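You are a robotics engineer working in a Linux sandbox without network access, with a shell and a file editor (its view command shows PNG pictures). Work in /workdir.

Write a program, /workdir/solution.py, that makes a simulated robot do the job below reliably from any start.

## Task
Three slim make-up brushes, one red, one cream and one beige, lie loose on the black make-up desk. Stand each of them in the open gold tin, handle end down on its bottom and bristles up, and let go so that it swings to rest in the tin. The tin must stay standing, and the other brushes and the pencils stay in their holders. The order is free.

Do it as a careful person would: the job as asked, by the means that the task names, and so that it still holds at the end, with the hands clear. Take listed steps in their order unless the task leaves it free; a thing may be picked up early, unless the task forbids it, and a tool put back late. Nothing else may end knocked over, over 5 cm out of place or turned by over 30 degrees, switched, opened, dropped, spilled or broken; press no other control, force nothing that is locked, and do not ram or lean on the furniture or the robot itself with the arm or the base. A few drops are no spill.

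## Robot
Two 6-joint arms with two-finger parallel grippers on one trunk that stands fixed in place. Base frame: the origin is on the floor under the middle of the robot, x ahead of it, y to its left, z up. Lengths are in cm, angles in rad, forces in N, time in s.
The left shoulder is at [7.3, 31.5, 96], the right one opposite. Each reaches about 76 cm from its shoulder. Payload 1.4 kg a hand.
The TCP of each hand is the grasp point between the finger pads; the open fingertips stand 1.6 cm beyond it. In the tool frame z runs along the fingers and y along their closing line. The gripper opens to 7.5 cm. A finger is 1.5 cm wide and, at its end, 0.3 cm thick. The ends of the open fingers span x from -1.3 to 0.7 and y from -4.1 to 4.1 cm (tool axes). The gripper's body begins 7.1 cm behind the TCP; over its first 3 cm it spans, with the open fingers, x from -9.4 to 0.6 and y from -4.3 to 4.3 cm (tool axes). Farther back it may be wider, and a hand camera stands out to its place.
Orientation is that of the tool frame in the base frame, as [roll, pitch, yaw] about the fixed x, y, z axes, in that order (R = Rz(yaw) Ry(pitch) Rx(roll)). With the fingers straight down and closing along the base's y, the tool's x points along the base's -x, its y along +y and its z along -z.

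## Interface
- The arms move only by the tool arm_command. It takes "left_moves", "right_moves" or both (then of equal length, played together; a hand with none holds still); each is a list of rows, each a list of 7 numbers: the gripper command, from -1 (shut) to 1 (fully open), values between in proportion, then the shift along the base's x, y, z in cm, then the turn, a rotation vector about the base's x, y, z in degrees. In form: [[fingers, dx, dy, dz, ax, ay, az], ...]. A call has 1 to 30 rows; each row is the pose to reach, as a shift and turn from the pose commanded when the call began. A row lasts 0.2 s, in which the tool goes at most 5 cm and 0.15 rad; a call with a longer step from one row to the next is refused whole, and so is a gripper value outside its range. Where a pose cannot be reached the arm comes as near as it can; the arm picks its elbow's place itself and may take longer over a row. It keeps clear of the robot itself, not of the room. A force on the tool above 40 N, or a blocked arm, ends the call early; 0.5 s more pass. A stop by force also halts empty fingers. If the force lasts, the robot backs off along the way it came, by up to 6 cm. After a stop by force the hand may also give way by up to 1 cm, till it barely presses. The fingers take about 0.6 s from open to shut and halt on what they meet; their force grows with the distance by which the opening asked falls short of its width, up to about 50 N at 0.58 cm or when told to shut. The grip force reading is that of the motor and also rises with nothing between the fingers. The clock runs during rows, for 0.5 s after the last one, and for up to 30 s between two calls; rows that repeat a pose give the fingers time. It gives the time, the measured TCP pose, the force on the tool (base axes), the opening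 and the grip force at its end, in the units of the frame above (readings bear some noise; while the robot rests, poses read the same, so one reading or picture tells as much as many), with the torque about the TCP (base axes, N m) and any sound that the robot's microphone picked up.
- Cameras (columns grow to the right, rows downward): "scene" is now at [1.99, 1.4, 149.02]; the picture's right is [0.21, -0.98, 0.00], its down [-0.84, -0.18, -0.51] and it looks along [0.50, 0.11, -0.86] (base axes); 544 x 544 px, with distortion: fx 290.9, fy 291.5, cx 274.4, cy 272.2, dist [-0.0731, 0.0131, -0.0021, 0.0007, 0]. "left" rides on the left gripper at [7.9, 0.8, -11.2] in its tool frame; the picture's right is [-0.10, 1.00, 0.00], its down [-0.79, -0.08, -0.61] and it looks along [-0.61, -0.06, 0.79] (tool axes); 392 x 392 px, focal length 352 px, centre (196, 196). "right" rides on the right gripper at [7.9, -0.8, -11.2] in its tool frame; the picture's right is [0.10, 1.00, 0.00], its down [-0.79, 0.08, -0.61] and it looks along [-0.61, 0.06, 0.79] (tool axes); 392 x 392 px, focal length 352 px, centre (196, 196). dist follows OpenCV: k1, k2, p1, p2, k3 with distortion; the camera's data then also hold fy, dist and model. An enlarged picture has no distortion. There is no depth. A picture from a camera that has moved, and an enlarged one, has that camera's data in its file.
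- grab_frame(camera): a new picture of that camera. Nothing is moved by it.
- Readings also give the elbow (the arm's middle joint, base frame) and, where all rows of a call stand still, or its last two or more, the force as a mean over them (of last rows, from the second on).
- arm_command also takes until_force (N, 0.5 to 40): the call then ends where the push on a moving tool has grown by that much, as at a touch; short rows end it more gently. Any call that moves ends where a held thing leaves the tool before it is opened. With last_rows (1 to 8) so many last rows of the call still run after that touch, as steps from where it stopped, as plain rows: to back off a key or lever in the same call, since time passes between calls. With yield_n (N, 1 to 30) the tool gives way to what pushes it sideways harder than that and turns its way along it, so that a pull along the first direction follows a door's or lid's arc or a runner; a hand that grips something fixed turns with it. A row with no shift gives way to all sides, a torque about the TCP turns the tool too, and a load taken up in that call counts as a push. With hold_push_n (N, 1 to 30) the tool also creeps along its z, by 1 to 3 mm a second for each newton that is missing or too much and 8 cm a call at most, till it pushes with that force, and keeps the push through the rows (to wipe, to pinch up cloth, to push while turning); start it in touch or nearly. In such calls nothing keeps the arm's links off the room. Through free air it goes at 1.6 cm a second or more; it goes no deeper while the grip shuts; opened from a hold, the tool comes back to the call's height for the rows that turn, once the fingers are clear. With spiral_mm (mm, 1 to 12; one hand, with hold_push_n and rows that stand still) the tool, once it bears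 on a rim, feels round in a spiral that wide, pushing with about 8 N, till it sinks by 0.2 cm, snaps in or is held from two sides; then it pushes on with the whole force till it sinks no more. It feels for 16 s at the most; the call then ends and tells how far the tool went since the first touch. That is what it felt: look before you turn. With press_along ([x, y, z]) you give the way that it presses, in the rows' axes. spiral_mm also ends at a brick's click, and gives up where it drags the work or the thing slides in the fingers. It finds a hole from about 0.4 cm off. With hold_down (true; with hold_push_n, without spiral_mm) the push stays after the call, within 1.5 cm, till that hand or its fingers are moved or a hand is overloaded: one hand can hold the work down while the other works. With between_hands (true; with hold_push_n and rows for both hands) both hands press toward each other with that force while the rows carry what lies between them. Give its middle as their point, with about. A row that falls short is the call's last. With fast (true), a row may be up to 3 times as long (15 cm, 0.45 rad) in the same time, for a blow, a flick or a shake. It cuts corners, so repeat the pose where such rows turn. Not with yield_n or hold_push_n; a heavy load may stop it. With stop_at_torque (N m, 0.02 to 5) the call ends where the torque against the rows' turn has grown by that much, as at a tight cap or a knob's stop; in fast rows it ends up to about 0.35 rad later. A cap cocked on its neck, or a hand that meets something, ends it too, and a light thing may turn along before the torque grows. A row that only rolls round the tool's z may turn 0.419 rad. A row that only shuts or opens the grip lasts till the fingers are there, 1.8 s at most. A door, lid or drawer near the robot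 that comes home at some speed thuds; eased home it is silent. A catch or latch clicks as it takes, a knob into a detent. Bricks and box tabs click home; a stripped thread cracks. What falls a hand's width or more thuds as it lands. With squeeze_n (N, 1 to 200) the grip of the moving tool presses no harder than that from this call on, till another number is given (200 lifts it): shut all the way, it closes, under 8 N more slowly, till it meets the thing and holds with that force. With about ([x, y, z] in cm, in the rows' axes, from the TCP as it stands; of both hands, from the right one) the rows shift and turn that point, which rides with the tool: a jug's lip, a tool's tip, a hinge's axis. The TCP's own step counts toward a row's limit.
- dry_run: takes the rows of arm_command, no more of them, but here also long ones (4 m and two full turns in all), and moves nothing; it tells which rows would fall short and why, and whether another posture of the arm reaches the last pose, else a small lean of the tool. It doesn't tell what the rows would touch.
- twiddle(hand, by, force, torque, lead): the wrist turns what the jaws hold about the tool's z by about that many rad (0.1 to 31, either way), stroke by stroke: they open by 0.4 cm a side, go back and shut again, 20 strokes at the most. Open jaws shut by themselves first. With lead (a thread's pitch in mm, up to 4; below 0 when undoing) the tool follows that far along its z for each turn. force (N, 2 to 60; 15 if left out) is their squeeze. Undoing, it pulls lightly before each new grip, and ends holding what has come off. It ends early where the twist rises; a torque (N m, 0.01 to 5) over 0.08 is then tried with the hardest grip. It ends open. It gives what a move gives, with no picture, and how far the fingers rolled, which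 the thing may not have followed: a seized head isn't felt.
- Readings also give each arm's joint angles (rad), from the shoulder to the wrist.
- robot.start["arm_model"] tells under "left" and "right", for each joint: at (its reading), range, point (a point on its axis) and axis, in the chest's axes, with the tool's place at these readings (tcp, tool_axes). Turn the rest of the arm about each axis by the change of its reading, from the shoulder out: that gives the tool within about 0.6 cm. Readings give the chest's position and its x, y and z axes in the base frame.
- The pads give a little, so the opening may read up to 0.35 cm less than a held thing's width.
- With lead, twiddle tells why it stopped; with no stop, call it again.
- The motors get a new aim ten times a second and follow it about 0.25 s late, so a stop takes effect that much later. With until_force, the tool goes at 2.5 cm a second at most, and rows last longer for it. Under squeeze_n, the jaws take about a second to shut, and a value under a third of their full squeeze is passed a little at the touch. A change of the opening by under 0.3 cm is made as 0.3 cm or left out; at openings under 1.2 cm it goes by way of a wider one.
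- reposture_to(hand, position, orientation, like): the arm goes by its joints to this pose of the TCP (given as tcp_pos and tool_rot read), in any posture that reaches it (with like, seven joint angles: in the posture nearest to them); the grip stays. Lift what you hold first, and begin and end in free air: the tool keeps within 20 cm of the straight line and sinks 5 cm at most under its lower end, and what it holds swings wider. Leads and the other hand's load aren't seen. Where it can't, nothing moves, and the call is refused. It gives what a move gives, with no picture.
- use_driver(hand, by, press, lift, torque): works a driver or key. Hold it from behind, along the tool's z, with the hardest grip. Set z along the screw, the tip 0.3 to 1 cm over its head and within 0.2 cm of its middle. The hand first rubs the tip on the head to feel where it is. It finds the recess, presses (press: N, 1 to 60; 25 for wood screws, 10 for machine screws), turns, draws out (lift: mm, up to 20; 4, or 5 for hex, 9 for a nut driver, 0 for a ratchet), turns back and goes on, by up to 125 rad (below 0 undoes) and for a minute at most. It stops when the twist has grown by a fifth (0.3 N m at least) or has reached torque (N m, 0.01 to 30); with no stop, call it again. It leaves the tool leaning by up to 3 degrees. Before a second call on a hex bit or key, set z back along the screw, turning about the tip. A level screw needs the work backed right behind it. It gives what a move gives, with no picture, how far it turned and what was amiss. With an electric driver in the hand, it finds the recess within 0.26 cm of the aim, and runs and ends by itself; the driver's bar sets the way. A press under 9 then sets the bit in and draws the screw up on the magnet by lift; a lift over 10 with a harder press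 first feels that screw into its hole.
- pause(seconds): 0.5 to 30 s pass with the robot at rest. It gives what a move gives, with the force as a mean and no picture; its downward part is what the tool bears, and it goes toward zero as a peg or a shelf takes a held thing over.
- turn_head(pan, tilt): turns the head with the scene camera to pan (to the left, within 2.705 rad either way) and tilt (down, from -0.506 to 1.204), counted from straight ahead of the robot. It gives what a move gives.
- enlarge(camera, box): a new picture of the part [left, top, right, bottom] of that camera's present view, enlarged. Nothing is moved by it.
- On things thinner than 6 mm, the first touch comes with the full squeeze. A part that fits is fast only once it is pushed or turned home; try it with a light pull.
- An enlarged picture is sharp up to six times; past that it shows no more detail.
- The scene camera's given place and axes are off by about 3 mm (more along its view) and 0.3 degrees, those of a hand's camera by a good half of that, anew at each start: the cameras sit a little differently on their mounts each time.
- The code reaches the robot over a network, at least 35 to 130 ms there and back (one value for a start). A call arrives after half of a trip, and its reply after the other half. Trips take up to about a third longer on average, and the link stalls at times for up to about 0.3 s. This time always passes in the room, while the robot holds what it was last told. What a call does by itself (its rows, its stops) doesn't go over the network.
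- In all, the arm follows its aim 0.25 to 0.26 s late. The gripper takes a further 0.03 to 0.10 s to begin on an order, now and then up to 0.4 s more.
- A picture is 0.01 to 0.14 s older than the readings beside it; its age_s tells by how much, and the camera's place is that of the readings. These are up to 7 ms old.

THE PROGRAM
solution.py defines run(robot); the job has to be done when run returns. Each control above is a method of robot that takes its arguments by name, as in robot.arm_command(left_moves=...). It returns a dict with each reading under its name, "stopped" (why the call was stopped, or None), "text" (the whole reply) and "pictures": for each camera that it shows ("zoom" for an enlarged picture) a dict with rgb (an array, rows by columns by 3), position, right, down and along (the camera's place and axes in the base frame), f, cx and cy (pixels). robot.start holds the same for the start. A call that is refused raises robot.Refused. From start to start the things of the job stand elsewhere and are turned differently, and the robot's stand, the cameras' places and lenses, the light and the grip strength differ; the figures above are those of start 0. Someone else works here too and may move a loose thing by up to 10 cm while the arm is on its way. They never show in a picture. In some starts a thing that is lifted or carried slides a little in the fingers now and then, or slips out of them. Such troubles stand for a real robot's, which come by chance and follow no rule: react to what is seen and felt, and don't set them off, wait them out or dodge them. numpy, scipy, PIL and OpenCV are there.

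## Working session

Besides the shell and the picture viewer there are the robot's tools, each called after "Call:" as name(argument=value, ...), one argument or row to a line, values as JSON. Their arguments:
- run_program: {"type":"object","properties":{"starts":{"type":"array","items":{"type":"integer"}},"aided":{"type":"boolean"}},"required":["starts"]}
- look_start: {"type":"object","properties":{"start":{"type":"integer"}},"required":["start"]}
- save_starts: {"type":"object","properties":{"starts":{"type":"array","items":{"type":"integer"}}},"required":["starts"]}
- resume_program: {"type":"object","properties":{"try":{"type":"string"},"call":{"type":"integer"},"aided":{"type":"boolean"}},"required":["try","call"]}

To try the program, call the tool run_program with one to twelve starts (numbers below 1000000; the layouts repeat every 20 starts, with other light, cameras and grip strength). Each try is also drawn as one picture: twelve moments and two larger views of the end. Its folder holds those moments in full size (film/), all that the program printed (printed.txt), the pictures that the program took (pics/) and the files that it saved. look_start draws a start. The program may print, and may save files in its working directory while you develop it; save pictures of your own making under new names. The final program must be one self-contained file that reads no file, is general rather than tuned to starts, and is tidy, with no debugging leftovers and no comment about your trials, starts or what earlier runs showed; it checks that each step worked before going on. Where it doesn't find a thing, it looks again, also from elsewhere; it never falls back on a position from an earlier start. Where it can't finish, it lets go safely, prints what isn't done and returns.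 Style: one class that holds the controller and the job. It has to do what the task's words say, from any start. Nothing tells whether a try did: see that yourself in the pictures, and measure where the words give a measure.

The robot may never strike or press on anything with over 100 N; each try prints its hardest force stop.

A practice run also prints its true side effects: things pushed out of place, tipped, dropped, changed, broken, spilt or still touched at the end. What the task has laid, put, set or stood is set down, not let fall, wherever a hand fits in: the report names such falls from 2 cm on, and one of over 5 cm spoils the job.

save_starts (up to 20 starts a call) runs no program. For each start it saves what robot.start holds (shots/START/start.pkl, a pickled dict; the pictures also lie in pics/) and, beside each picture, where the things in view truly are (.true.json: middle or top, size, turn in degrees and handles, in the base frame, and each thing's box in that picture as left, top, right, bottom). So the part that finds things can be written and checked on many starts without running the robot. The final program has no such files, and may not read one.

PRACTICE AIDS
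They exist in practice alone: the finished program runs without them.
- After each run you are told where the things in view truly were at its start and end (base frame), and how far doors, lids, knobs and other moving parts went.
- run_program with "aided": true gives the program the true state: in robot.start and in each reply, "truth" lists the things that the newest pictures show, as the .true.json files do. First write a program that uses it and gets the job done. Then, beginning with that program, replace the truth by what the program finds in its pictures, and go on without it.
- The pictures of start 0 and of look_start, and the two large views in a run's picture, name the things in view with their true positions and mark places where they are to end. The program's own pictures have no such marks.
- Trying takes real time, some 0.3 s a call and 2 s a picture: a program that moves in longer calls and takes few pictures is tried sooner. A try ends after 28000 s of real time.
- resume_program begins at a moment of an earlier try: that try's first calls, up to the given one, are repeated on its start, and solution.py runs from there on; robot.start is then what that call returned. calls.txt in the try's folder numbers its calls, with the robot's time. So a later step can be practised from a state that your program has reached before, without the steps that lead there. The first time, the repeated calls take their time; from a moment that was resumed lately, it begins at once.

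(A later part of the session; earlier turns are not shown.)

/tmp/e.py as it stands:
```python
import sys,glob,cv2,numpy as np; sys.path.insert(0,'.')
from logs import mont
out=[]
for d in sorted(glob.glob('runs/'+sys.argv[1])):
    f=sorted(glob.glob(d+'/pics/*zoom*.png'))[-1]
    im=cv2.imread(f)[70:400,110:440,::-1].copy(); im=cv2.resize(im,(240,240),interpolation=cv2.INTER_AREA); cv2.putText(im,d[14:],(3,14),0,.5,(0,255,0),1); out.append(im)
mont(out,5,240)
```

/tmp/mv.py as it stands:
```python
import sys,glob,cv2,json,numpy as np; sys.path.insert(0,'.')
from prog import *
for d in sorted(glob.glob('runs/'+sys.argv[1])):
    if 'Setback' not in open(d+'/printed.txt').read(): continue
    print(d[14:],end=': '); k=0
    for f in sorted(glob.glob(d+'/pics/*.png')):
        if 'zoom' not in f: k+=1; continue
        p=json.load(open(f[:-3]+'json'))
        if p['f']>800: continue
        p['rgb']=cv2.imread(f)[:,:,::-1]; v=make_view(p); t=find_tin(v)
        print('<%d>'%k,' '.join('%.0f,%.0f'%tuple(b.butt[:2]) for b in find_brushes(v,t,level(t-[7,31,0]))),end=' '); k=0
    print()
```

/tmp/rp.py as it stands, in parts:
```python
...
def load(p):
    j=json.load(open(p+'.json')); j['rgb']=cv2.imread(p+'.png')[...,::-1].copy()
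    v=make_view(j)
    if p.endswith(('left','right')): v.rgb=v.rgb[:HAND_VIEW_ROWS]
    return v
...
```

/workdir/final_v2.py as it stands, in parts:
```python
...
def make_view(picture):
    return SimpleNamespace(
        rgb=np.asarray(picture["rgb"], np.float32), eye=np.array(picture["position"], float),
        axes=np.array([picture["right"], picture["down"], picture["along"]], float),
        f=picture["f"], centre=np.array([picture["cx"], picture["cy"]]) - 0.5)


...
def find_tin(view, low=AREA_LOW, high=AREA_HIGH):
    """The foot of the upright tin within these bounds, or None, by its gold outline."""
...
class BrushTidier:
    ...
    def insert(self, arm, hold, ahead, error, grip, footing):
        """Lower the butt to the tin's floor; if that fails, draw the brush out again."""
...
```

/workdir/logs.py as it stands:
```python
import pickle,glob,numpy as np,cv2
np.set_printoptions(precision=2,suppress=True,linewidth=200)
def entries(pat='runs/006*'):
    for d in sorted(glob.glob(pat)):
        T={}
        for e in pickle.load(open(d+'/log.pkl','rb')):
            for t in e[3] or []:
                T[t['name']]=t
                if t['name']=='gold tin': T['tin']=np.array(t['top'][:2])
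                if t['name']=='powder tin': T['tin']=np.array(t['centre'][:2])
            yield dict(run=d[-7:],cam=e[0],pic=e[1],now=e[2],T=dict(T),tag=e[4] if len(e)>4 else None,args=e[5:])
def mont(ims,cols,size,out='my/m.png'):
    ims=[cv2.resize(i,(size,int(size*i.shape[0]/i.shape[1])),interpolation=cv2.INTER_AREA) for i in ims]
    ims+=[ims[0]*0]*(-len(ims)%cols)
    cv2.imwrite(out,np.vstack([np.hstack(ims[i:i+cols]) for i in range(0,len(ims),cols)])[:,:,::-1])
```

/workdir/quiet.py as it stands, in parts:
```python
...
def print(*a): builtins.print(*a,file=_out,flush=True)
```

Call:
run_program(
  starts=[1030,1031,1032,1033,1034,1035,1036,1037,1038,1039],
)

```text
start 1030: the program ran to its end; ended at 210 s after 189 calls; force stops 0; side effects: none; picture: runs/027_start1030/film.png
truly, at the start (base frame, cm): blending brush middle [46.1, 24.2, 74.5], turned 0.0 degrees; gold tin top [56.3, 29.0, 74.4], turned -151.0 degrees; brow brush middle [47.0, 4.0, 74.5], turned 0.0 degrees; eyeshadow brush middle [39.6, 13.4, 74.5], turned 0.0 degrees; body balm jar lid middle [51.3, 45.4, 80.5], turned 0.0 degrees; foundation cap middle [39.9, -14.1, 83.0], turned 8.0 degrees; powder tin middle [56.3, 29.0, 78.1], turned -151.0 degrees; body balm jar middle [51.3, 45.4, 77.6], turned 0.0 degrees; foundation bottle middle [39.9, -14.1, 78.3], turned 8.0 degrees; perfume cap middle [36.2, -19.2, 78.6], turned 20.0 degrees; perfume bottle middle [36.2, -19.2, 75.9], turned 20.0 degrees; contour brush middle [50.6, 58.5, 82.2], turned 2.0 degrees; face mist bottle middle [40.4, -25.6, 79.9], turned -8.0 degrees; kabuki brush middle [46.2, -21.7, 77.5], turned 0.0 degrees; brush holder middle [45.9, 60.6, 78.2], turned 8.0 degrees; braided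 hair piece middle [59.4, 56.9, 81.3], turned 0.0 degrees
truly, at the end (base frame, cm): blending brush middle [58.8, 30.6, 82.6], turned 102.0 degrees; gold tin top [57.0, 29.1, 74.4], turned -151.0 degrees; brow brush middle [59.0, 28.7, 81.8], turned 118.0 degrees; eyeshadow brush middle [58.9, 29.6, 81.9], turned 114.0 degrees; face mist pump middle [40.4, -25.6, 87.3], slid to -0.0 (shut 0.0, open 0.5); string light button middle [1.1, 47.2, 109.2], slid to -0.0 (shut 0.0, open 0.3); perfume cap middle [36.2, -19.2, 78.6], turned 20.0 degrees; face mist bottle middle [40.4, -25.6, 79.9], turned -8.0 degrees; foundation cap middle [39.9, -14.1, 83.0], turned 8.0 degrees; blush brush middle [44.3, 63.2, 82.7], turned -1.0 degrees; perfume bottle middle [36.2, -19.2, 75.9], turned 20.0 degrees; powder compact lid middle [39.1, -34.2, 75.4], turned to -0.0 degrees (shut 0.0, open 125.0); powder compact middle [39.1, -34.2, 74.5], turned 10.0 degrees; foundation bottle middle [39.9, -14.1, 78.3], turned 8.0 degrees; kabuki brush middle [46.2, -21.7, 77.5], turned 0.0 degrees; lipstick cap middle [48.8, -26.1, 79.4], turned 0.0 degrees
truly, parts that move: string light button slides from 0 (shut) to 3 (open) mm: -0 at the start, -0 to -0 on the way, -0 at the end; powder compact lid turns from 0 (shut) to 125 (open) degrees: -0 at the start, -0 to -0 on the way, -0 at the end; face mist pump slides from 0 (shut) to 5 (open) mm: -0 at the start, -0 to -0 on the way, -0 at the end; bulb mirror button slides from 0 (shut) to 3 (open) mm: -0 at the start, -0 to -0 on the way, -0 at the end
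All three brushes stand in the tin.

start 1031: the program ran to its end; ended at 220 s after 205 calls; force stops 0; side effects: none; picture: runs/027_start1031/film.png
truly, at the start (base frame, cm): blending brush middle [46.1, 24.2, 74.5], turned 0.0 degrees; gold tin top [56.9, 33.9, 74.4], turned -172.0 degrees; brow brush middle [47.0, 4.0, 74.5], turned 0.0 degrees; eyeshadow brush middle [39.6, 13.4, 74.5], turned 0.0 degrees; foundation cap middle [39.9, -14.1, 83.0], turned 8.0 degrees; foundation bottle middle [39.9, -14.1, 78.3], turned 8.0 degrees; perfume cap middle [36.2, -19.2, 78.6], turned 20.0 degrees; perfume bottle middle [36.2, -19.2, 75.9], turned 20.0 degrees; face mist bottle middle [40.4, -25.6, 79.9], turned -8.0 degrees; kabuki brush middle [46.2, -21.7, 77.5], turned 0.0 degrees; lash glue box middle [51.8, -15.5, 75.0], turned 5.0 degrees; body balm jar lid middle [51.3, 45.4, 80.5], turned 0.0 degrees; blotting paper pack middle [43.4, -30.4, 74.2], turned 28.0 degrees; powder compact lid middle [39.1, -34.2, 75.4], turned to -0.0 degrees (shut 0.0, open 125.0); powder tin middle [56.9, 33.9, 78.1], turned -172.0 degrees; powder compact middle [39.1, -34.2, 74.5], turned 10.0 degrees
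truly, at the end (base frame, cm): blending brush middle [58.2, 36.3, 82.7], turned 128.0 degrees; gold tin top [57.2, 34.1, 74.4], turned -174.0 degrees; brow brush middle [59.4, 34.2, 81.9], turned -90.0 degrees; eyeshadow brush middle [58.7, 35.4, 81.9], turned 105.0 degrees; face mist pump middle [40.4, -25.6, 87.3], slid to -0.0 (shut 0.0, open 0.5); string light button middle [1.1, 47.2, 109.2], slid to -0.0 (shut 0.0, open 0.3); perfume cap middle [36.2, -19.2, 78.6], turned 20.0 degrees; face mist bottle middle [40.4, -25.6, 79.9], turned -8.0 degrees; foundation cap middle [39.9, -14.1, 83.0], turned 8.0 degrees; blush brush middle [44.3, 63.2, 82.7], turned -1.0 degrees; perfume bottle middle [36.2, -19.2, 75.9], turned 20.0 degrees; powder compact lid middle [39.1, -34.2, 75.4], turned to -0.0 degrees (shut 0.0, open 125.0); powder compact middle [39.1, -34.2, 74.5], turned 10.0 degrees; foundation bottle middle [39.9, -14.1, 78.3], turned 8.0 degrees; contour brush middle [50.6, 58.5, 82.2], turned 2.0 degrees; kabuki brush middle [46.2, -21.7, 77.5], turned 0.0 degrees
truly, parts that move: powder compact lid turns from 0 (shut) to 125 (open) degrees: -0 at the start, -0 to -0 on the way, -0 at the end; face mist pump slides from 0 (shut) to 5 (open) mm: -0 at the start, -0 to -0 on the way, -0 at the end; string light button slides from 0 (shut) to 3 (open) mm: -0 at the start, -0 to -0 on the way, -0 at the end; bulb mirror button slides from 0 (shut) to 3 (open) mm: -0 at the start, -0 to -0 on the way, -0 at the end; far tower top drawer slides from 0 (shut) to 270 (open) mm: 0 at the start, 0 to 0 on the way, 0 at the end
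All three brushes stand in the tin.

start 1032: the program ran to its end; ended at 211 s after 202 calls; force stops 0; side effects: none; picture: runs/027_start1032/film.png
truly, at the start (base frame, cm): blending brush middle [46.1, 24.2, 74.5], turned 0.0 degrees; gold tin top [56.0, 15.4, 74.4], turned 46.0 degrees; brow brush middle [47.0, 4.0, 74.5], turned 0.0 degrees; eyeshadow brush middle [39.6, 13.4, 74.5], turned 0.0 degrees; foundation cap middle [39.9, -14.1, 83.0], turned 8.0 degrees; perfume cap middle [36.2, -19.2, 78.6], turned 20.0 degrees; foundation bottle middle [39.9, -14.1, 78.3], turned 8.0 degrees; face mist pump middle [40.4, -25.6, 87.3], slid to -0.0 (shut 0.0, open 0.5); perfume bottle middle [36.2, -19.2, 75.9], turned 20.0 degrees; face mist bottle middle [40.4, -25.6, 79.9], turned -8.0 degrees; kabuki brush middle [46.2, -21.7, 77.5], turned 0.0 degrees; body balm jar middle [51.3, 45.4, 77.6], turned 0.0 degrees; powder tin middle [56.0, 15.4, 78.1], turned 46.0 degrees; powder brush middle [61.0, -0.7, 82.7], turned 2.0 degrees; lipstick cap middle [48.8, -26.1, 79.4], turned 0.0 degrees; lash glue box middle [51.8, -15.5, 75.0], turned 5.0 degrees
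truly, at the end (base frame, cm): blending brush middle [59.1, 14.1, 82.4], turned 75.0 degrees; brow brush middle [57.5, 13.0, 82.1], turned 126.0 degrees; eyeshadow brush middle [58.2, 13.6, 81.9], turned 93.0 degrees; face mist pump middle [40.4, -25.6, 87.3], slid to -0.0 (shut 0.0, open 0.5); string light button middle [1.1, 47.2, 109.2], slid to -0.0 (shut 0.0, open 0.3); perfume cap middle [36.2, -19.2, 78.6], turned 20.0 degrees; face mist bottle middle [40.4, -25.6, 79.9], turned -8.0 degrees; foundation cap middle [39.9, -14.1, 83.0], turned 8.0 degrees; blush brush middle [44.3, 63.2, 82.7], turned -1.0 degrees; perfume bottle middle [36.2, -19.2, 75.9], turned 20.0 degrees; powder compact lid middle [39.1, -34.2, 75.4], turned to -0.0 degrees (shut 0.0, open 125.0); powder compact middle [39.1, -34.2, 74.5], turned 10.0 degrees; foundation bottle middle [39.9, -14.1, 78.3], turned 8.0 degrees; contour brush middle [50.6, 58.5, 82.2], turned 2.0 degrees; kabuki brush middle [46.2, -21.7, 77.5], turned 0.0 degrees; lipstick cap middle [48.8, -26.1, 79.4], turned 0.0 degrees
truly, parts that move: face mist pump slides from 0 (shut) to 5 (open) mm: -0 at the start, -0 to -0 on the way, -0 at the end; string light button slides from 0 (shut) to 3 (open) mm: -0 at the start, -0 to -0 on the way, -0 at the end; eyeshadow palette lid turns from 0 (shut) to 125 (open) degrees: -0 at the start, -0 to -0 on the way, -0 at the end; powder compact lid turns from 0 (shut) to 125 (open) degrees: -0 at the start, -0 to -0 on the way, -0 at the end; bulb mirror button slides from 0 (shut) to 3 (open) mm: -0 at the start, -0 to -0 on the way, -0 at the end; far tower top drawer slides from 0 (shut) to 270 (open) mm: 0 at the start, 0 to 0 on the way, 0 at the end
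All three brushes stand in the tin.

start 1033: the program ran to its end; ended at 325 s after 296 calls; force stops 0; side effects: none; picture: runs/027_start1033/film.png
truly, at the start (base frame, cm): blending brush middle [46.1, 24.2, 74.5], turned 0.0 degrees; gold tin top [62.1, 11.6, 74.4], turned 156.0 degrees; brow brush middle [47.0, 4.0, 74.5], turned 0.0 degrees; eyeshadow brush middle [39.6, 13.4, 74.5], turned 0.0 degrees; foundation cap middle [39.9, -14.1, 83.0], turned 8.0 degrees; foundation bottle middle [39.9, -14.1, 78.3], turned 8.0 degrees; perfume cap middle [36.2, -19.2, 78.6], turned 20.0 degrees; perfume bottle middle [36.2, -19.2, 75.9], turned 20.0 degrees; face mist pump middle [40.4, -25.6, 87.3], slid to -0.0 (shut 0.0, open 0.5); body balm jar lid middle [51.3, 45.4, 80.5], turned 0.0 degrees; face mist bottle middle [40.4, -25.6, 79.9], turned -8.0 degrees; kabuki brush middle [46.2, -21.7, 77.5], turned 0.0 degrees; body balm jar middle [51.3, 45.4, 77.6], turned 0.0 degrees; lash glue box middle [51.8, -15.5, 75.0], turned 5.0 degrees; powder brush middle [61.0, -0.7, 82.7], turned 2.0 degrees; lipstick cap middle [48.8, -26.1, 79.4], turned 0.0 degrees
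truly, at the end (base frame, cm): blending brush middle [64.7, 11.8, 82.6], turned 108.0 degrees; gold tin top [62.3, 11.6, 74.4], turned 156.0 degrees; brow brush middle [63.7, 10.1, 81.8], turned -143.0 degrees; eyeshadow brush middle [64.2, 10.9, 81.9], turned 80.0 degrees; face mist pump middle [40.4, -25.6, 87.3], slid to -0.0 (shut 0.0, open 0.5); perfume cap middle [36.2, -19.2, 78.6], turned 20.0 degrees; face mist bottle middle [40.4, -25.6, 79.9], turned -8.0 degrees; foundation cap middle [39.9, -14.1, 83.0], turned 8.0 degrees; blush brush middle [44.3, 63.2, 82.7], turned -1.0 degrees; perfume bottle middle [36.2, -19.2, 75.9], turned 20.0 degrees; powder compact lid middle [39.1, -34.2, 75.4], turned to -0.0 degrees (shut 0.0, open 125.0); powder compact middle [39.1, -34.2, 74.5], turned 10.0 degrees; foundation bottle middle [39.9, -14.1, 78.3], turned 8.0 degrees; contour brush middle [50.6, 58.5, 82.2], turned 2.0 degrees; kabuki brush middle [46.2, -21.7, 77.5], turned 0.0 degrees; lipstick cap middle [48.8, -26.1, 79.4], turned 0.0 degrees
truly, parts that move: face mist pump slides from 0 (shut) to 5 (open) mm: -0 at the start, -0 to -0 on the way, -0 at the end; powder compact lid turns from 0 (shut) to 125 (open) degrees: -0 at the start, -0 to -0 on the way, -0 at the end; bulb mirror button slides from 0 (shut) to 3 (open) mm: -0 at the start, -0 to -0 on the way, -0 at the end; far tower top drawer slides from 0 (shut) to 270 (open) mm: 0 at the start, 0 to 0 on the way, 0 at the end
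Setback: the brush did not get down to the tin's floor.
All three brushes stand in the tin.

start 1034: the program ran to its end; ended at 205 s after 188 calls; force stops 0; side effects: none; picture: runs/027_start1034/film.png
truly, at the start (base frame, cm): blending brush middle [51.1, 24.2, 74.5], turned 0.0 degrees; gold tin top [58.9, 32.5, 74.4], turned 70.0 degrees; brow brush middle [52.0, 4.0, 74.5], turned 0.0 degrees; eyeshadow brush middle [44.6, 13.4, 74.5], turned 0.0 degrees; foundation cap middle [44.9, -14.1, 83.0], turned 8.0 degrees; perfume cap middle [41.2, -19.2, 78.6], turned 20.0 degrees; foundation bottle middle [44.9, -14.1, 78.3], turned 8.0 degrees; perfume bottle middle [41.2, -19.2, 75.9], turned 20.0 degrees; face mist bottle middle [45.4, -25.6, 79.9], turned -8.0 degrees; kabuki brush middle [51.2, -21.7, 77.5], turned 0.0 degrees; body balm jar lid middle [56.3, 45.4, 80.5], turned 0.0 degrees; powder tin middle [58.9, 32.5, 78.1], turned 70.0 degrees; body balm jar middle [56.3, 45.4, 77.6], turned 0.0 degrees; powder brush middle [66.0, -0.7, 82.7], turned 2.0 degrees; blush brush middle [49.3, 63.2, 82.7], turned -1.0 degrees; blotting paper pack middle [48.4, -30.4, 74.2], turned 28.0 degrees
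truly, at the end (base frame, cm): blending brush middle [61.7, 32.9, 82.5], turned 103.0 degrees; gold tin top [59.5, 32.5, 74.4], turned 70.0 degrees; brow brush middle [61.0, 31.1, 81.9], turned 91.0 degrees; eyeshadow brush middle [61.4, 32.0, 81.9], turned 96.0 degrees; string light button middle [6.1, 47.2, 109.2], slid to -0.0 (shut 0.0, open 0.3); face mist pump middle [45.4, -25.6, 87.3], slid to -0.0 (shut 0.0, open 0.5); perfume cap middle [41.2, -19.2, 78.6], turned 20.0 degrees; face mist bottle middle [45.4, -25.6, 79.9], turned -8.0 degrees; foundation cap middle [44.9, -14.1, 83.0], turned 8.0 degrees; perfume bottle middle [41.2, -19.2, 75.9], turned 20.0 degrees; blush brush middle [49.3, 63.2, 82.7], turned -1.0 degrees; powder compact lid middle [44.1, -34.2, 75.4], turned to -0.0 degrees (shut 0.0, open 125.0); powder compact middle [44.1, -34.2, 74.5], turned 10.0 degrees; foundation bottle middle [44.9, -14.1, 78.3], turned 8.0 degrees; blotting paper pack middle [48.4, -30.4, 74.2], turned 28.0 degrees; kabuki brush middle [51.2, -21.7, 77.5], turned 0.0 degrees
truly, parts that move: string light button slides from 0 (shut) to 3 (open) mm: -0 at the start, -0 to -0 on the way, -0 at the end; eyeshadow palette lid turns from 0 (shut) to 125 (open) degrees: -0 at the start, -0 to -0 on the way, -0 at the end; powder compact lid turns from 0 (shut) to 125 (open) degrees: -0 at the start, -0 to -0 on the way, -0 at the end; bulb mirror button slides from 0 (shut) to 3 (open) mm: -0 at the start, -0 to -0 on the way, -0 at the end; far tower top drawer slides from 0 (shut) to 270 (open) mm: 0 at the start, 0 to 0 on the way, 0 at the end; near tower top drawer slides from 0 (shut) to 270 (open) mm: 0 at the start, 0 to 0 on the way, 0 at the end; face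 mist pump slides from 0 (shut) to 5 (open) mm: -0 at the start, -0 to -0 on the way, -0 at the end
All three brushes stand in the tin.

start 1035: the program ran to its end; ended at 207 s after 191 calls; force stops 0; side effects: none; picture: runs/027_start1035/film.png
truly, at the start (base frame, cm): blending brush middle [51.1, 24.2, 74.5], turned 0.0 degrees; gold tin top [64.9, 9.4, 74.4], turned 39.0 degrees; brow brush middle [52.0, 4.0, 74.5], turned 0.0 degrees; eyeshadow brush middle [44.6, 13.4, 74.5], turned 0.0 degrees; foundation cap middle [44.9, -14.1, 83.0], turned 8.0 degrees; perfume cap middle [41.2, -19.2, 78.6], turned 20.0 degrees; foundation bottle middle [44.9, -14.1, 78.3], turned 8.0 degrees; perfume bottle middle [41.2, -19.2, 75.9], turned 20.0 degrees; face mist bottle middle [45.4, -25.6, 79.9], turned -8.0 degrees; kabuki brush middle [51.2, -21.7, 77.5], turned 0.0 degrees; body balm jar lid middle [56.3, 45.4, 80.5], turned 0.0 degrees; lash glue box middle [56.8, -15.5, 75.0], turned 5.0 degrees; blotting paper pack middle [48.4, -30.4, 74.2], turned 28.0 degrees; body balm jar middle [56.3, 45.4, 77.6], turned 0.0 degrees; powder compact lid middle [44.1, -34.2, 75.4], turned to -0.0 degrees (shut 0.0, open 125.0); powder compact middle [44.1, -34.2, 74.5], turned 10.0 degrees
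truly, at the end (base frame, cm): blending brush middle [67.6, 9.3, 82.6], turned 64.0 degrees; gold tin top [65.2, 9.4, 74.4], turned 38.0 degrees; brow brush middle [66.3, 7.8, 81.8], turned 86.0 degrees; eyeshadow brush middle [67.0, 8.5, 81.9], turned 68.0 degrees; string light button middle [6.1, 47.2, 109.2], slid to -0.0 (shut 0.0, open 0.3); face mist pump middle [45.4, -25.6, 87.3], slid to -0.0 (shut 0.0, open 0.5); perfume cap middle [41.2, -19.2, 78.6], turned 20.0 degrees; face mist bottle middle [45.4, -25.6, 79.9], turned -8.0 degrees; foundation cap middle [44.9, -14.1, 83.0], turned 8.0 degrees; perfume bottle middle [41.2, -19.2, 75.9], turned 20.0 degrees; blush brush middle [49.3, 63.2, 82.7], turned -1.0 degrees; powder compact lid middle [44.1, -34.2, 75.4], turned to -0.0 degrees (shut 0.0, open 125.0); powder compact middle [44.1, -34.2, 74.5], turned 10.0 degrees; foundation bottle middle [44.9, -14.1, 78.3], turned 8.0 degrees; kabuki brush middle [51.2, -21.7, 77.5], turned 0.0 degrees; blotting paper pack middle [48.4, -30.4, 74.2], turned 28.0 degrees
truly, parts that move: powder compact lid turns from 0 (shut) to 125 (open) degrees: -0 at the start, -0 to -0 on the way, -0 at the end; string light button slides from 0 (shut) to 3 (open) mm: -0 at the start, -0 to -0 on the way, -0 at the end; bulb mirror button slides from 0 (shut) to 3 (open) mm: -0 at the start, -0 to -0 on the way, -0 at the end; far tower top drawer slides from 0 (shut) to 270 (open) mm: 0 at the start, 0 to 0 on the way, 0 at the end; face mist pump slides from 0 (shut) to 5 (open) mm: -0 at the start, -0 to -0 on the way, -0 at the end
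Setback: the brush is not under the hand.
All three brushes stand in the tin.

start 1036: the program ran to its end; ended at 256 s after 223 calls; force stops 0; side effects: none; picture: runs/027_start1036/film.png
truly, at the start (base frame, cm): blending brush middle [46.1, 19.2, 74.5], turned 0.0 degrees; gold tin top [61.0, 18.9, 74.4], turned -82.0 degrees; brow brush middle [47.0, -1.0, 74.5], turned 0.0 degrees; eyeshadow brush middle [39.6, 8.4, 74.5], turned 0.0 degrees; foundation cap middle [39.9, -19.1, 83.0], turned 8.0 degrees; foundation bottle middle [39.9, -19.1, 78.3], turned 8.0 degrees; perfume cap middle [36.2, -24.2, 78.6], turned 20.0 degrees; perfume bottle middle [36.2, -24.2, 75.9], turned 20.0 degrees; body balm jar middle [51.3, 40.4, 77.6], turned 0.0 degrees; contour brush middle [50.6, 53.5, 82.2], turned 2.0 degrees; face mist bottle middle [40.4, -30.6, 79.9], turned -8.0 degrees; kabuki brush middle [46.2, -26.7, 77.5], turned 0.0 degrees; powder tin middle [61.0, 18.9, 78.1], turned -82.0 degrees; blush brush middle [44.3, 58.2, 82.7], turned -1.0 degrees; lash glue box middle [51.8, -20.5, 75.0], turned 5.0 degrees; brush holder middle [45.9, 55.6, 78.2], turned 8.0 degrees
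truly, at the end (base frame, cm): blending brush middle [63.3, 19.9, 82.5], turned 76.0 degrees; gold tin top [61.2, 18.9, 74.4], turned -82.0 degrees; brow brush middle [62.9, 17.9, 81.9], turned 118.0 degrees; eyeshadow brush middle [63.1, 18.9, 81.9], turned 45.0 degrees; face mist pump middle [40.4, -30.6, 87.3], slid to -0.0 (shut 0.0, open 0.5); foundation cap middle [39.9, -19.1, 83.0], turned 8.0 degrees; perfume cap middle [36.2, -24.2, 78.6], turned 20.0 degrees; blush brush middle [44.3, 58.2, 82.7], turned -1.0 degrees; string light button middle [1.1, 42.2, 109.2], slid to -0.0 (shut 0.0, open 0.3); face mist bottle middle [40.4, -30.6, 79.9], turned -8.0 degrees; perfume bottle middle [36.2, -24.2, 75.9], turned 20.0 degrees; foundation bottle middle [39.9, -19.1, 78.3], turned 8.0 degrees; eyeshadow palette lid middle [33.1, 66.3, 75.4], turned to -0.0 degrees (shut 0.0, open 125.0); contour brush middle [50.6, 53.5, 82.2], turned 2.0 degrees; fan brush middle [50.1, 59.2, 83.4], turned -2.0 degrees; powder compact lid middle [39.1, -39.2, 75.4], turned to -0.0 degrees (shut 0.0, open 125.0)
truly, parts that move: string light button slides from 0 (shut) to 3 (open) mm: -0 at the start, -0 to -0 on the way, -0 at the end; eyeshadow palette lid turns from 0 (shut) to 125 (open) degrees: -0 at the start, -0 to -0 on the way, -0 at the end; powder compact lid turns from 0 (shut) to 125 (open) degrees: -0 at the start, -0 to -0 on the way, -0 at the end; bulb mirror button slides from 0 (shut) to 3 (open) mm: -0 at the start, -0 to -0 on the way, -0 at the end; far tower top drawer slides from 0 (shut) to 270 (open) mm: 0 at the start, 0 to 0 on the way, 0 at the end; near tower top drawer slides from 0 (shut) to 270 (open) mm: 0 at the start, 0 to 0 on the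 way, 0 at the end; face mist pump slides from 0 (shut) to 5 (open) mm: -0 at the start, -0 to -0 on the way, -0 at the end
Setback: the brush does not lie where it was seen.
All three brushes stand in the tin.

start 1037: the program ran to its end; ended at 260 s after 232 calls; force stops 0; side effects: none; picture: runs/027_start1037/film.png
truly, at the start (base frame, cm): blending brush middle [46.1, 19.2, 74.5], turned 0.0 degrees; gold tin top [53.3, 8.1, 74.4], turned -89.0 degrees; brow brush middle [47.0, -1.0, 74.5], turned 0.0 degrees; eyeshadow brush middle [39.6, 8.4, 74.5], turned 0.0 degrees; foundation cap middle [39.9, -19.1, 83.0], turned 8.0 degrees; foundation bottle middle [39.9, -19.1, 78.3], turned 8.0 degrees; perfume cap middle [36.2, -24.2, 78.6], turned 20.0 degrees; perfume bottle middle [36.2, -24.2, 75.9], turned 20.0 degrees; face mist pump middle [40.4, -30.6, 87.3], slid to -0.0 (shut 0.0, open 0.5); face mist bottle middle [40.4, -30.6, 79.9], turned -8.0 degrees; powder brush middle [61.0, -5.7, 82.7], turned 2.0 degrees; kabuki brush middle [46.2, -26.7, 77.5], turned 0.0 degrees; powder tin middle [53.3, 8.1, 78.1], turned -89.0 degrees; string light button middle [1.1, 42.2, 109.2], slid to -0.0 (shut 0.0, open 0.3); lash glue box middle [51.8, -20.5, 75.0], turned 5.0 degrees; body balm jar lid middle [51.3, 40.4, 80.5], turned 0.0 degrees
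truly, at the end (base frame, cm): blending brush middle [56.1, 8.2, 82.5], turned 94.0 degrees; brow brush middle [55.2, 6.5, 81.9], turned 140.0 degrees; eyeshadow brush middle [55.7, 7.3, 81.8], turned 10.0 degrees; face mist pump middle [40.4, -30.6, 87.3], slid to -0.0 (shut 0.0, open 0.5); foundation cap middle [39.9, -19.1, 83.0], turned 8.0 degrees; perfume cap middle [36.2, -24.2, 78.6], turned 20.0 degrees; blush brush middle [44.3, 58.2, 82.7], turned -1.0 degrees; string light button middle [1.1, 42.2, 109.2], slid to -0.0 (shut 0.0, open 0.3); face mist bottle middle [40.4, -30.6, 79.9], turned -8.0 degrees; perfume bottle middle [36.2, -24.2, 75.9], turned 20.0 degrees; foundation bottle middle [39.9, -19.1, 78.3], turned 8.0 degrees; contour brush middle [50.6, 53.5, 82.2], turned 2.0 degrees; powder compact lid middle [39.1, -39.2, 75.4], turned to -0.0 degrees (shut 0.0, open 125.0); fan brush middle [50.1, 59.2, 83.4], turned -2.0 degrees; eyeshadow palette lid middle [33.1, 66.3, 75.4], turned to -0.0 degrees (shut 0.0, open 125.0); kabuki brush middle [46.2, -26.7, 77.5], turned 0.0 degrees
truly, parts that move: face mist pump slides from 0 (shut) to 5 (open) mm: -0 at the start, -0 to -0 on the way, -0 at the end; string light button slides from 0 (shut) to 3 (open) mm: -0 at the start, -0 to -0 on the way, -0 at the end; eyeshadow palette lid turns from 0 (shut) to 125 (open) degrees: -0 at the start, -0 to -0 on the way, -0 at the end; powder compact lid turns from 0 (shut) to 125 (open) degrees: -0 at the start, -0 to -0 on the way, -0 at the end; bulb mirror button slides from 0 (shut) to 3 (open) mm: -0 at the start, -0 to -0 on the way, -0 at the end; far tower top drawer slides from 0 (shut) to 270 (open) mm: 0 at the start, 0 to 0 on the way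, 0 at the end
Setback: the brush is not under the hand.
All three brushes stand in the tin.

start 1038: the program ran to its end; ended at 251 s after 239 calls; force stops 0; side effects: none; picture: runs/027_start1038/film.png
truly, at the start (base frame, cm): blending brush middle [46.1, 24.2, 74.5], turned 0.0 degrees; gold tin top [55.1, 24.5, 74.4], turned -47.0 degrees; brow brush middle [47.0, 4.0, 74.5], turned 0.0 degrees; eyeshadow brush middle [39.6, 13.4, 74.5], turned 0.0 degrees; foundation cap middle [39.9, -14.1, 83.0], turned 8.0 degrees; foundation bottle middle [39.9, -14.1, 78.3], turned 8.0 degrees; perfume cap middle [36.2, -19.2, 78.6], turned 20.0 degrees; perfume bottle middle [36.2, -19.2, 75.9], turned 20.0 degrees; face mist bottle middle [40.4, -25.6, 79.9], turned -8.0 degrees; kabuki brush middle [46.2, -21.7, 77.5], turned 0.0 degrees; lash glue box middle [51.8, -15.5, 75.0], turned 5.0 degrees; powder tin middle [55.1, 24.5, 78.1], turned -47.0 degrees; blotting paper pack middle [43.4, -30.4, 74.2], turned 28.0 degrees; body balm jar middle [51.3, 45.4, 77.6], turned 0.0 degrees; powder compact lid middle [39.1, -34.2, 75.4], turned to -0.0 degrees (shut 0.0, open 125.0); powder compact middle [39.1, -34.2, 74.5], turned 10.0 degrees
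truly, at the end (base frame, cm): blending brush middle [57.3, 25.1, 82.5], turned 85.0 degrees; brow brush middle [56.7, 23.2, 81.9], turned 80.0 degrees; eyeshadow brush middle [57.1, 24.1, 81.9], turned 127.0 degrees; face mist pump middle [40.4, -25.6, 87.3], slid to -0.0 (shut 0.0, open 0.5); string light button middle [1.1, 47.2, 109.2], slid to -0.0 (shut 0.0, open 0.3); perfume cap middle [36.2, -19.2, 78.6], turned 20.0 degrees; face mist bottle middle [40.4, -25.6, 79.9], turned -8.0 degrees; foundation cap middle [39.9, -14.1, 83.0], turned 8.0 degrees; blush brush middle [44.3, 63.2, 82.7], turned -1.0 degrees; perfume bottle middle [36.2, -19.2, 75.9], turned 20.0 degrees; powder compact lid middle [39.1, -34.2, 75.4], turned to -0.0 degrees (shut 0.0, open 125.0); powder compact middle [39.1, -34.2, 74.5], turned 10.0 degrees; foundation bottle middle [39.9, -14.1, 78.3], turned 8.0 degrees; contour brush middle [50.6, 58.5, 82.2], turned 2.0 degrees; kabuki brush middle [46.2, -21.7, 77.5], turned 0.0 degrees; lipstick cap middle [48.8, -26.1, 79.4], turned 0.0 degrees
truly, parts that move: powder compact lid turns from 0 (shut) to 125 (open) degrees: -0 at the start, -0 to -0 on the way, -0 at the end; face mist pump slides from 0 (shut) to 5 (open) mm: -0 at the start, -0 to -0 on the way, -0 at the end; string light button slides from 0 (shut) to 3 (open) mm: -0 at the start, -0 to -0 on the way, -0 at the end; bulb mirror button slides from 0 (shut) to 3 (open) mm: -0 at the start, -0 to -0 on the way, -0 at the end; far tower top drawer slides from 0 (shut) to 270 (open) mm: 0 at the start, 0 to 0 on the way, 0 at the end; near tower top drawer slides from 0 (shut) to 270 (open) mm: 0 at the start, 0 to 0 on the way, 0 at the end
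All three brushes stand in the tin.

start 1039: the program ran to its end; ended at 209 s after 191 calls; force stops 0; side effects: none; picture: runs/027_start1039/film.png
truly, at the start (base frame, cm): blending brush middle [46.1, 24.2, 74.5], turned 0.0 degrees; gold tin top [56.2, 27.8, 74.4], turned -87.0 degrees; brow brush middle [47.0, 4.0, 74.5], turned 0.0 degrees; eyeshadow brush middle [39.6, 13.4, 74.5], turned 0.0 degrees; foundation cap middle [39.9, -14.1, 83.0], turned 8.0 degrees; foundation bottle middle [39.9, -14.1, 78.3], turned 8.0 degrees; perfume cap middle [36.2, -19.2, 78.6], turned 20.0 degrees; perfume bottle middle [36.2, -19.2, 75.9], turned 20.0 degrees; face mist pump middle [40.4, -25.6, 87.3], slid to -0.0 (shut 0.0, open 0.5); face mist bottle middle [40.4, -25.6, 79.9], turned -8.0 degrees; kabuki brush middle [46.2, -21.7, 77.5], turned 0.0 degrees; string light button middle [1.1, 47.2, 109.2], slid to -0.0 (shut 0.0, open 0.3); powder tin middle [56.2, 27.8, 78.1], turned -87.0 degrees; lash glue box middle [51.8, -15.5, 75.0], turned 5.0 degrees; lipstick cap middle [48.8, -26.1, 79.4], turned 0.0 degrees; contour brush middle [50.6, 58.5, 82.2], turned 2.0 degrees
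truly, at the end (base frame, cm): blending brush middle [58.5, 29.5, 82.6], turned 96.0 degrees; gold tin top [56.8, 27.9, 74.4], turned -88.0 degrees; brow brush middle [58.7, 27.6, 81.8], turned 80.0 degrees; eyeshadow brush middle [58.7, 28.6, 81.9], turned 123.0 degrees; face mist pump middle [40.4, -25.6, 87.3], slid to -0.0 (shut 0.0, open 0.5); perfume cap middle [36.2, -19.2, 78.6], turned 20.0 degrees; face mist bottle middle [40.4, -25.6, 79.9], turned -8.0 degrees; foundation cap middle [39.9, -14.1, 83.0], turned 8.0 degrees; blush brush middle [44.3, 63.2, 82.7], turned -1.0 degrees; perfume bottle middle [36.2, -19.2, 75.9], turned 20.0 degrees; powder compact lid middle [39.1, -34.2, 75.4], turned to -0.0 degrees (shut 0.0, open 125.0); powder compact middle [39.1, -34.2, 74.5], turned 10.0 degrees; foundation bottle middle [39.9, -14.1, 78.3], turned 8.0 degrees; contour brush middle [50.6, 58.5, 82.2], turned 2.0 degrees; kabuki brush middle [46.2, -21.7, 77.5], turned 0.0 degrees; lipstick cap middle [48.8, -26.1, 79.4], turned 0.0 degrees
truly, parts that move: face mist pump slides from 0 (shut) to 5 (open) mm: -0 at the start, -0 to -0 on the way, -0 at the end; string light button slides from 0 (shut) to 3 (open) mm: -0 at the start, -0 to -0 on the way, -0 at the end; eyeshadow palette lid turns from 0 (shut) to 125 (open) degrees: -0 at the start, -0 to -0 on the way, -0 at the end; powder compact lid turns from 0 (shut) to 125 (open) degrees: -0 at the start, -0 to -0 on the way, -0 at the end; bulb mirror button slides from 0 (shut) to 3 (open) mm: -0 at the start, -0 to -0 on the way, -0 at the end; near tower top drawer slides from 0 (shut) to 270 (open) mm: 0 at the start, 0 to 0 on the way, 0 at the end
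All three brushes stand in the tin.
```

```bash
cd /workdir && python /tmp/e.py '027*'; python /tmp/mv.py '027*'
cat > /tmp/tinmove.py <<'E'
import sys,glob,cv2,json,numpy as np; sys.path.insert(0,'.')
from final_v2 import *
for d in sorted(glob.glob('runs/'+sys.argv[1])):
    tins=[]
    for f in sorted(glob.glob(d+'/pics/*zoom*.png')):
        p=json.load(open(f[:-3]+'json'))
        if not 1100<p['f']<1500: continue
        p['rgb']=cv2.imread(f)[:,:,::-1]; v=make_view(p)
        t=find_tin(v) if not tins else find_tin(v,tins[-1][:2]-12,tins[-1][:2]+12)
        if t is not None: tins.append(t)
    print(d[14:],' '.join('%.1f'%norm(t-tins[0]) for t in tins))
E
python /tmp/tinmove.py '02[67]*'
```

```text
1033: <4> 47,11 39,21 46,32 <6> 47,11 46,32 <6> 47,11 <3> 51,14 <9> 51,14 <6>  
1035: <4> 51,34 52,13 44,22 <6> 52,13 51,34 <2> 52,13 46,34 <6> 52,13 <3> 51,25 <6>  
1036: <4> 48,7 40,17 47,28 <2> 47,7 41,23 47,28 <6> 48,7 47,28 <7> 48,7 <3> 51,9 <6>  
1037: <4> 39,17 46,7 46,28 <2> 46,28 47,7 42,26 <6> 46,7 46,28 <3> 48,27 47,7 <6> 47,7 <3> 45,18 <6>  
1020 0.0 0.1 0.1 0.1 0.1 0.1 0.2 0.2 0.2 0.2 0.1 0.1 0.2 0.1 0.2 0.4 0.5
1021 0.0 0.0 0.1 0.1 0.1 0.1 0.3 0.1 0.1 0.1 0.1 0.1 0.2 0.1 0.1
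1022 0.0 0.1 0.1 0.2 0.1 0.2 0.2 0.4 0.2 0.2 0.3 0.3 0.3 0.2
1023 0.0 0.0 0.2 0.1 0.2 0.2 0.2 0.1 0.3 0.4 0.4 0.4 0.5 0.2 0.4
1024 0.0 0.1 0.1 0.1 0.2 0.2 0.2 0.2 0.3 0.3 0.3 0.3 0.3 0.3
1025 0.0 0.0 0.2 0.4 0.3 0.3 0.2 0.3 0.6 0.6 0.6 0.6 0.6 0.9 0.9
1026 0.0 0.1 0.2 0.2 0.3 0.3 0.3 0.4 0.4 0.5 0.5 0.4 0.6 0.7 0.6
1027 0.0 0.0 0.1 0.2 0.2 0.2 0.2 0.5 0.4 0.4 0.4 0.4 0.6 0.5
1028 0.0 0.1 0.1 0.2 0.4 0.3 0.3 0.3 0.5 0.5 0.5 0.6 0.6 0.5 0.6
1029 0.0 0.1 0.2 0.1 0.2 0.1 0.2 0.2 0.2 0.2 0.2 0.2 0.3 0.3 0.2
1030 0.0 0.3 0.5
1031 
1032 0.0 0.3 0.6
1033 0.0 0.1 0.2 0.2 0.2 0.2 0.3 0.3 0.2 0.2 0.2 0.2 0.2 0.2 0.2 0.2 0.2 0.3 0.3 0.4 0.3
1034 0.0 0.1 0.1 0.1 0.3 0.3 0.4 0.3 0.5 0.5 0.5 0.5 0.7 0.7
1035 0.0 0.2 0.1 0.0 0.2 0.1 0.2 0.3 0.3 0.1 0.2 0.2 0.2 0.4 0.5
1036 0.0 0.1 0.1 0.1
1037 0.0 0.0 0.1 0.1 0.2 0.2 0.2 0.3 0.3 0.5 0.3 0.4 0.5 0.6 0.5 0.5
1038 0.0 0.1 0.2 0.2 0.2 0.1 0.0 0.0 0.0 0.1 0.0 0.1 0.2 0.0 0.1
1039 0.0 0.0 0.0 0.2 0.3 0.3 0.3 0.5 0.5 0.5 0.5 0.5 0.6 0.6
```

View /workdir/my/m.png

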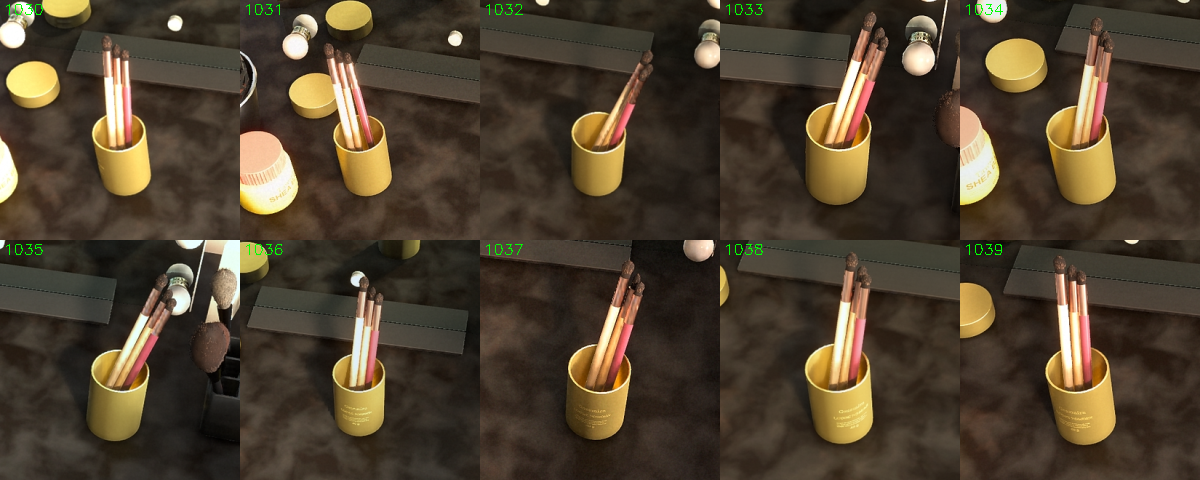

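```bash
cd /workdir && ls runs/027_start1033/pics | grep png | tr '\n' ' '; head -c 600 runs/027_start1033/calls.txt; sed -n 1,30p logs.py
```

```text
000_left.png 000_right.png 000_scene.png 002_scene.png 005_zoom.png 006_zoom.png 009_left.png 011_left.png 018_left.png 035_zoom.png 036_left.png 040_left.png 041_zoom.png 049_left.png 050_zoom.png 064_zoom.png 069_zoom.png 070_zoom.png 073_left.png 075_left.png 082_left.png 099_zoom.png 100_left.png 103_left.png 104_zoom.png 112_left.png 113_zoom.png 127_zoom.png 132_zoom.png 133_zoom.png 136_left.png 138_left.png 143_left.png 160_zoom.png 161_zoom.png 163_left.png 165_left.png 172_left.png 187_zoom.png 188_left.png 191_zoom.png 201_zoom.png 203_left.png 205_zoom.png 216_zoom.png 217_left.png 219_zoom.png 230_zoom.png 231_left.png 233_zoom.png 244_zoom.png 245_left.png 247_zoom.png 257_zoom.png 258_left.png 261_zoom.png 273_zoom.png 274_zoom.png 277_left.png 279_left.png 285_left.png 300_zoom.png 301_left.png 304_left.png 305_zoom.png 313_left.png 314_zoom.png 326_zoom.png 331_zoom.png 332_zoom.png 1 1.3 s turn_head
2 1.3 s grab_frame
3 3.4 s arm_command
4 5.6 s arm_command
5 5.7 s enlarge
6 5.9 s enlarge
7 12.5 s arm_command
8 12.6 s grab_frame
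9 13.7 s arm_command
10 13.8 s grab_frame
11 14.8 s arm_command
12 15.8 s arm_command
13 16.8 s arm_command
14 17.8 s arm_command
15 18.9 s arm_command
16 19.0 s grab_frame
17 20.1 s arm_command
18 20.9 s arm_command
19 22.2 s arm_command
20 23.9 s arm_command
21 28.2 s arm_command
22 29.6 s arm_command
23 30.6 s arm_command
24 31.8 s arm_command
25 32.8 s arm_command
26 33.8 s arm_command
27 34.8 s arm_command
28 35.8 s arm_command
29 36.8 s armimport pickle,glob,numpy as np,cv2
np.set_printoptions(precision=2,suppress=True,linewidth=200)
def entries(pat='runs/006*'):
    for d in sorted(glob.glob(pat)):
        T={}
        for e in pickle.load(open(d+'/log.pkl','rb')):
            for t in e[3] or []:
                T[t['name']]=t
                if t['name']=='gold tin': T['tin']=np.array(t['top'][:2])
                if t['name']=='powder tin': T['tin']=np.array(t['centre'][:2])
            yield dict(run=d[-7:],cam=e[0],pic=e[1],now=e[2],T=dict(T),tag=e[4] if len(e)>4 else None,args=e[5:])
def mont(ims,cols,size,out='my/m.png'):
    ims=[cv2.resize(i,(size,int(size*i.shape[0]/i.shape[1])),interpolation=cv2.INTER_AREA) for i in ims]
    ims+=[ims[0]*0]*(-len(ims)%cols)
    cv2.imwrite(out,np.vstack([np.hstack(ims[i:i+cols]) for i in range(0,len(ims),cols)])[:,:,::-1])
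```

```bash
cd /workdir && python - <<'E'
import cv2,glob,numpy as np
from logs import mont
d='runs/027_start1033/pics/'
ims=[]
for n in ('187','201','216','230','244','257','300','099'):
    im=cv2.imread(d+n+'_zoom.png')[:,:,::-1].copy(); cv2.putText(im,n,(5,25),0,.9,(0,255,0),2); ims.append(im)
mont(ims,4,340,'my/g1033.png')
E
ls runs/027_start1032/film; sed -i 's/1100<p\[.f.\]<1500/4.2<p["f"]\/F<4.8/; s/    tins=\[\]/    tins=[]; F=json.load(open(sorted(glob.glob(d+"\/pics\/*zoom.json"))[0]))["f"]\/2.3/' /tmp/tinmove.py; python /tmp/tinmove.py '027_start103[0126]'
```

```text
00_0s.png
01_16s.png
02_30s.png
03_47s.png
04_69s.png
05_82s.png
06_98s.png
07_110s.png
08_135s.png
09_160s.png
10_181s.png
11_211s.png
1030 0.0 0.1 0.1 0.3 0.3 0.3 0.3 0.6 0.5 0.5 0.5 0.6 0.7 0.7
1031 0.0 0.2 0.2 0.2 0.1 0.3 0.3 0.3 0.4 0.3 0.4 0.4 0.2 0.4
1032 0.0 0.0 0.1 0.2 0.3 0.4 0.4 0.6 0.6 0.6 0.7 0.8 0.9 1.0
1036 0.0 0.0 0.0 0.2 0.1 0.2 0.1 0.1 0.3 0.1 0.1 0.3 0.3 0.2 0.1
```

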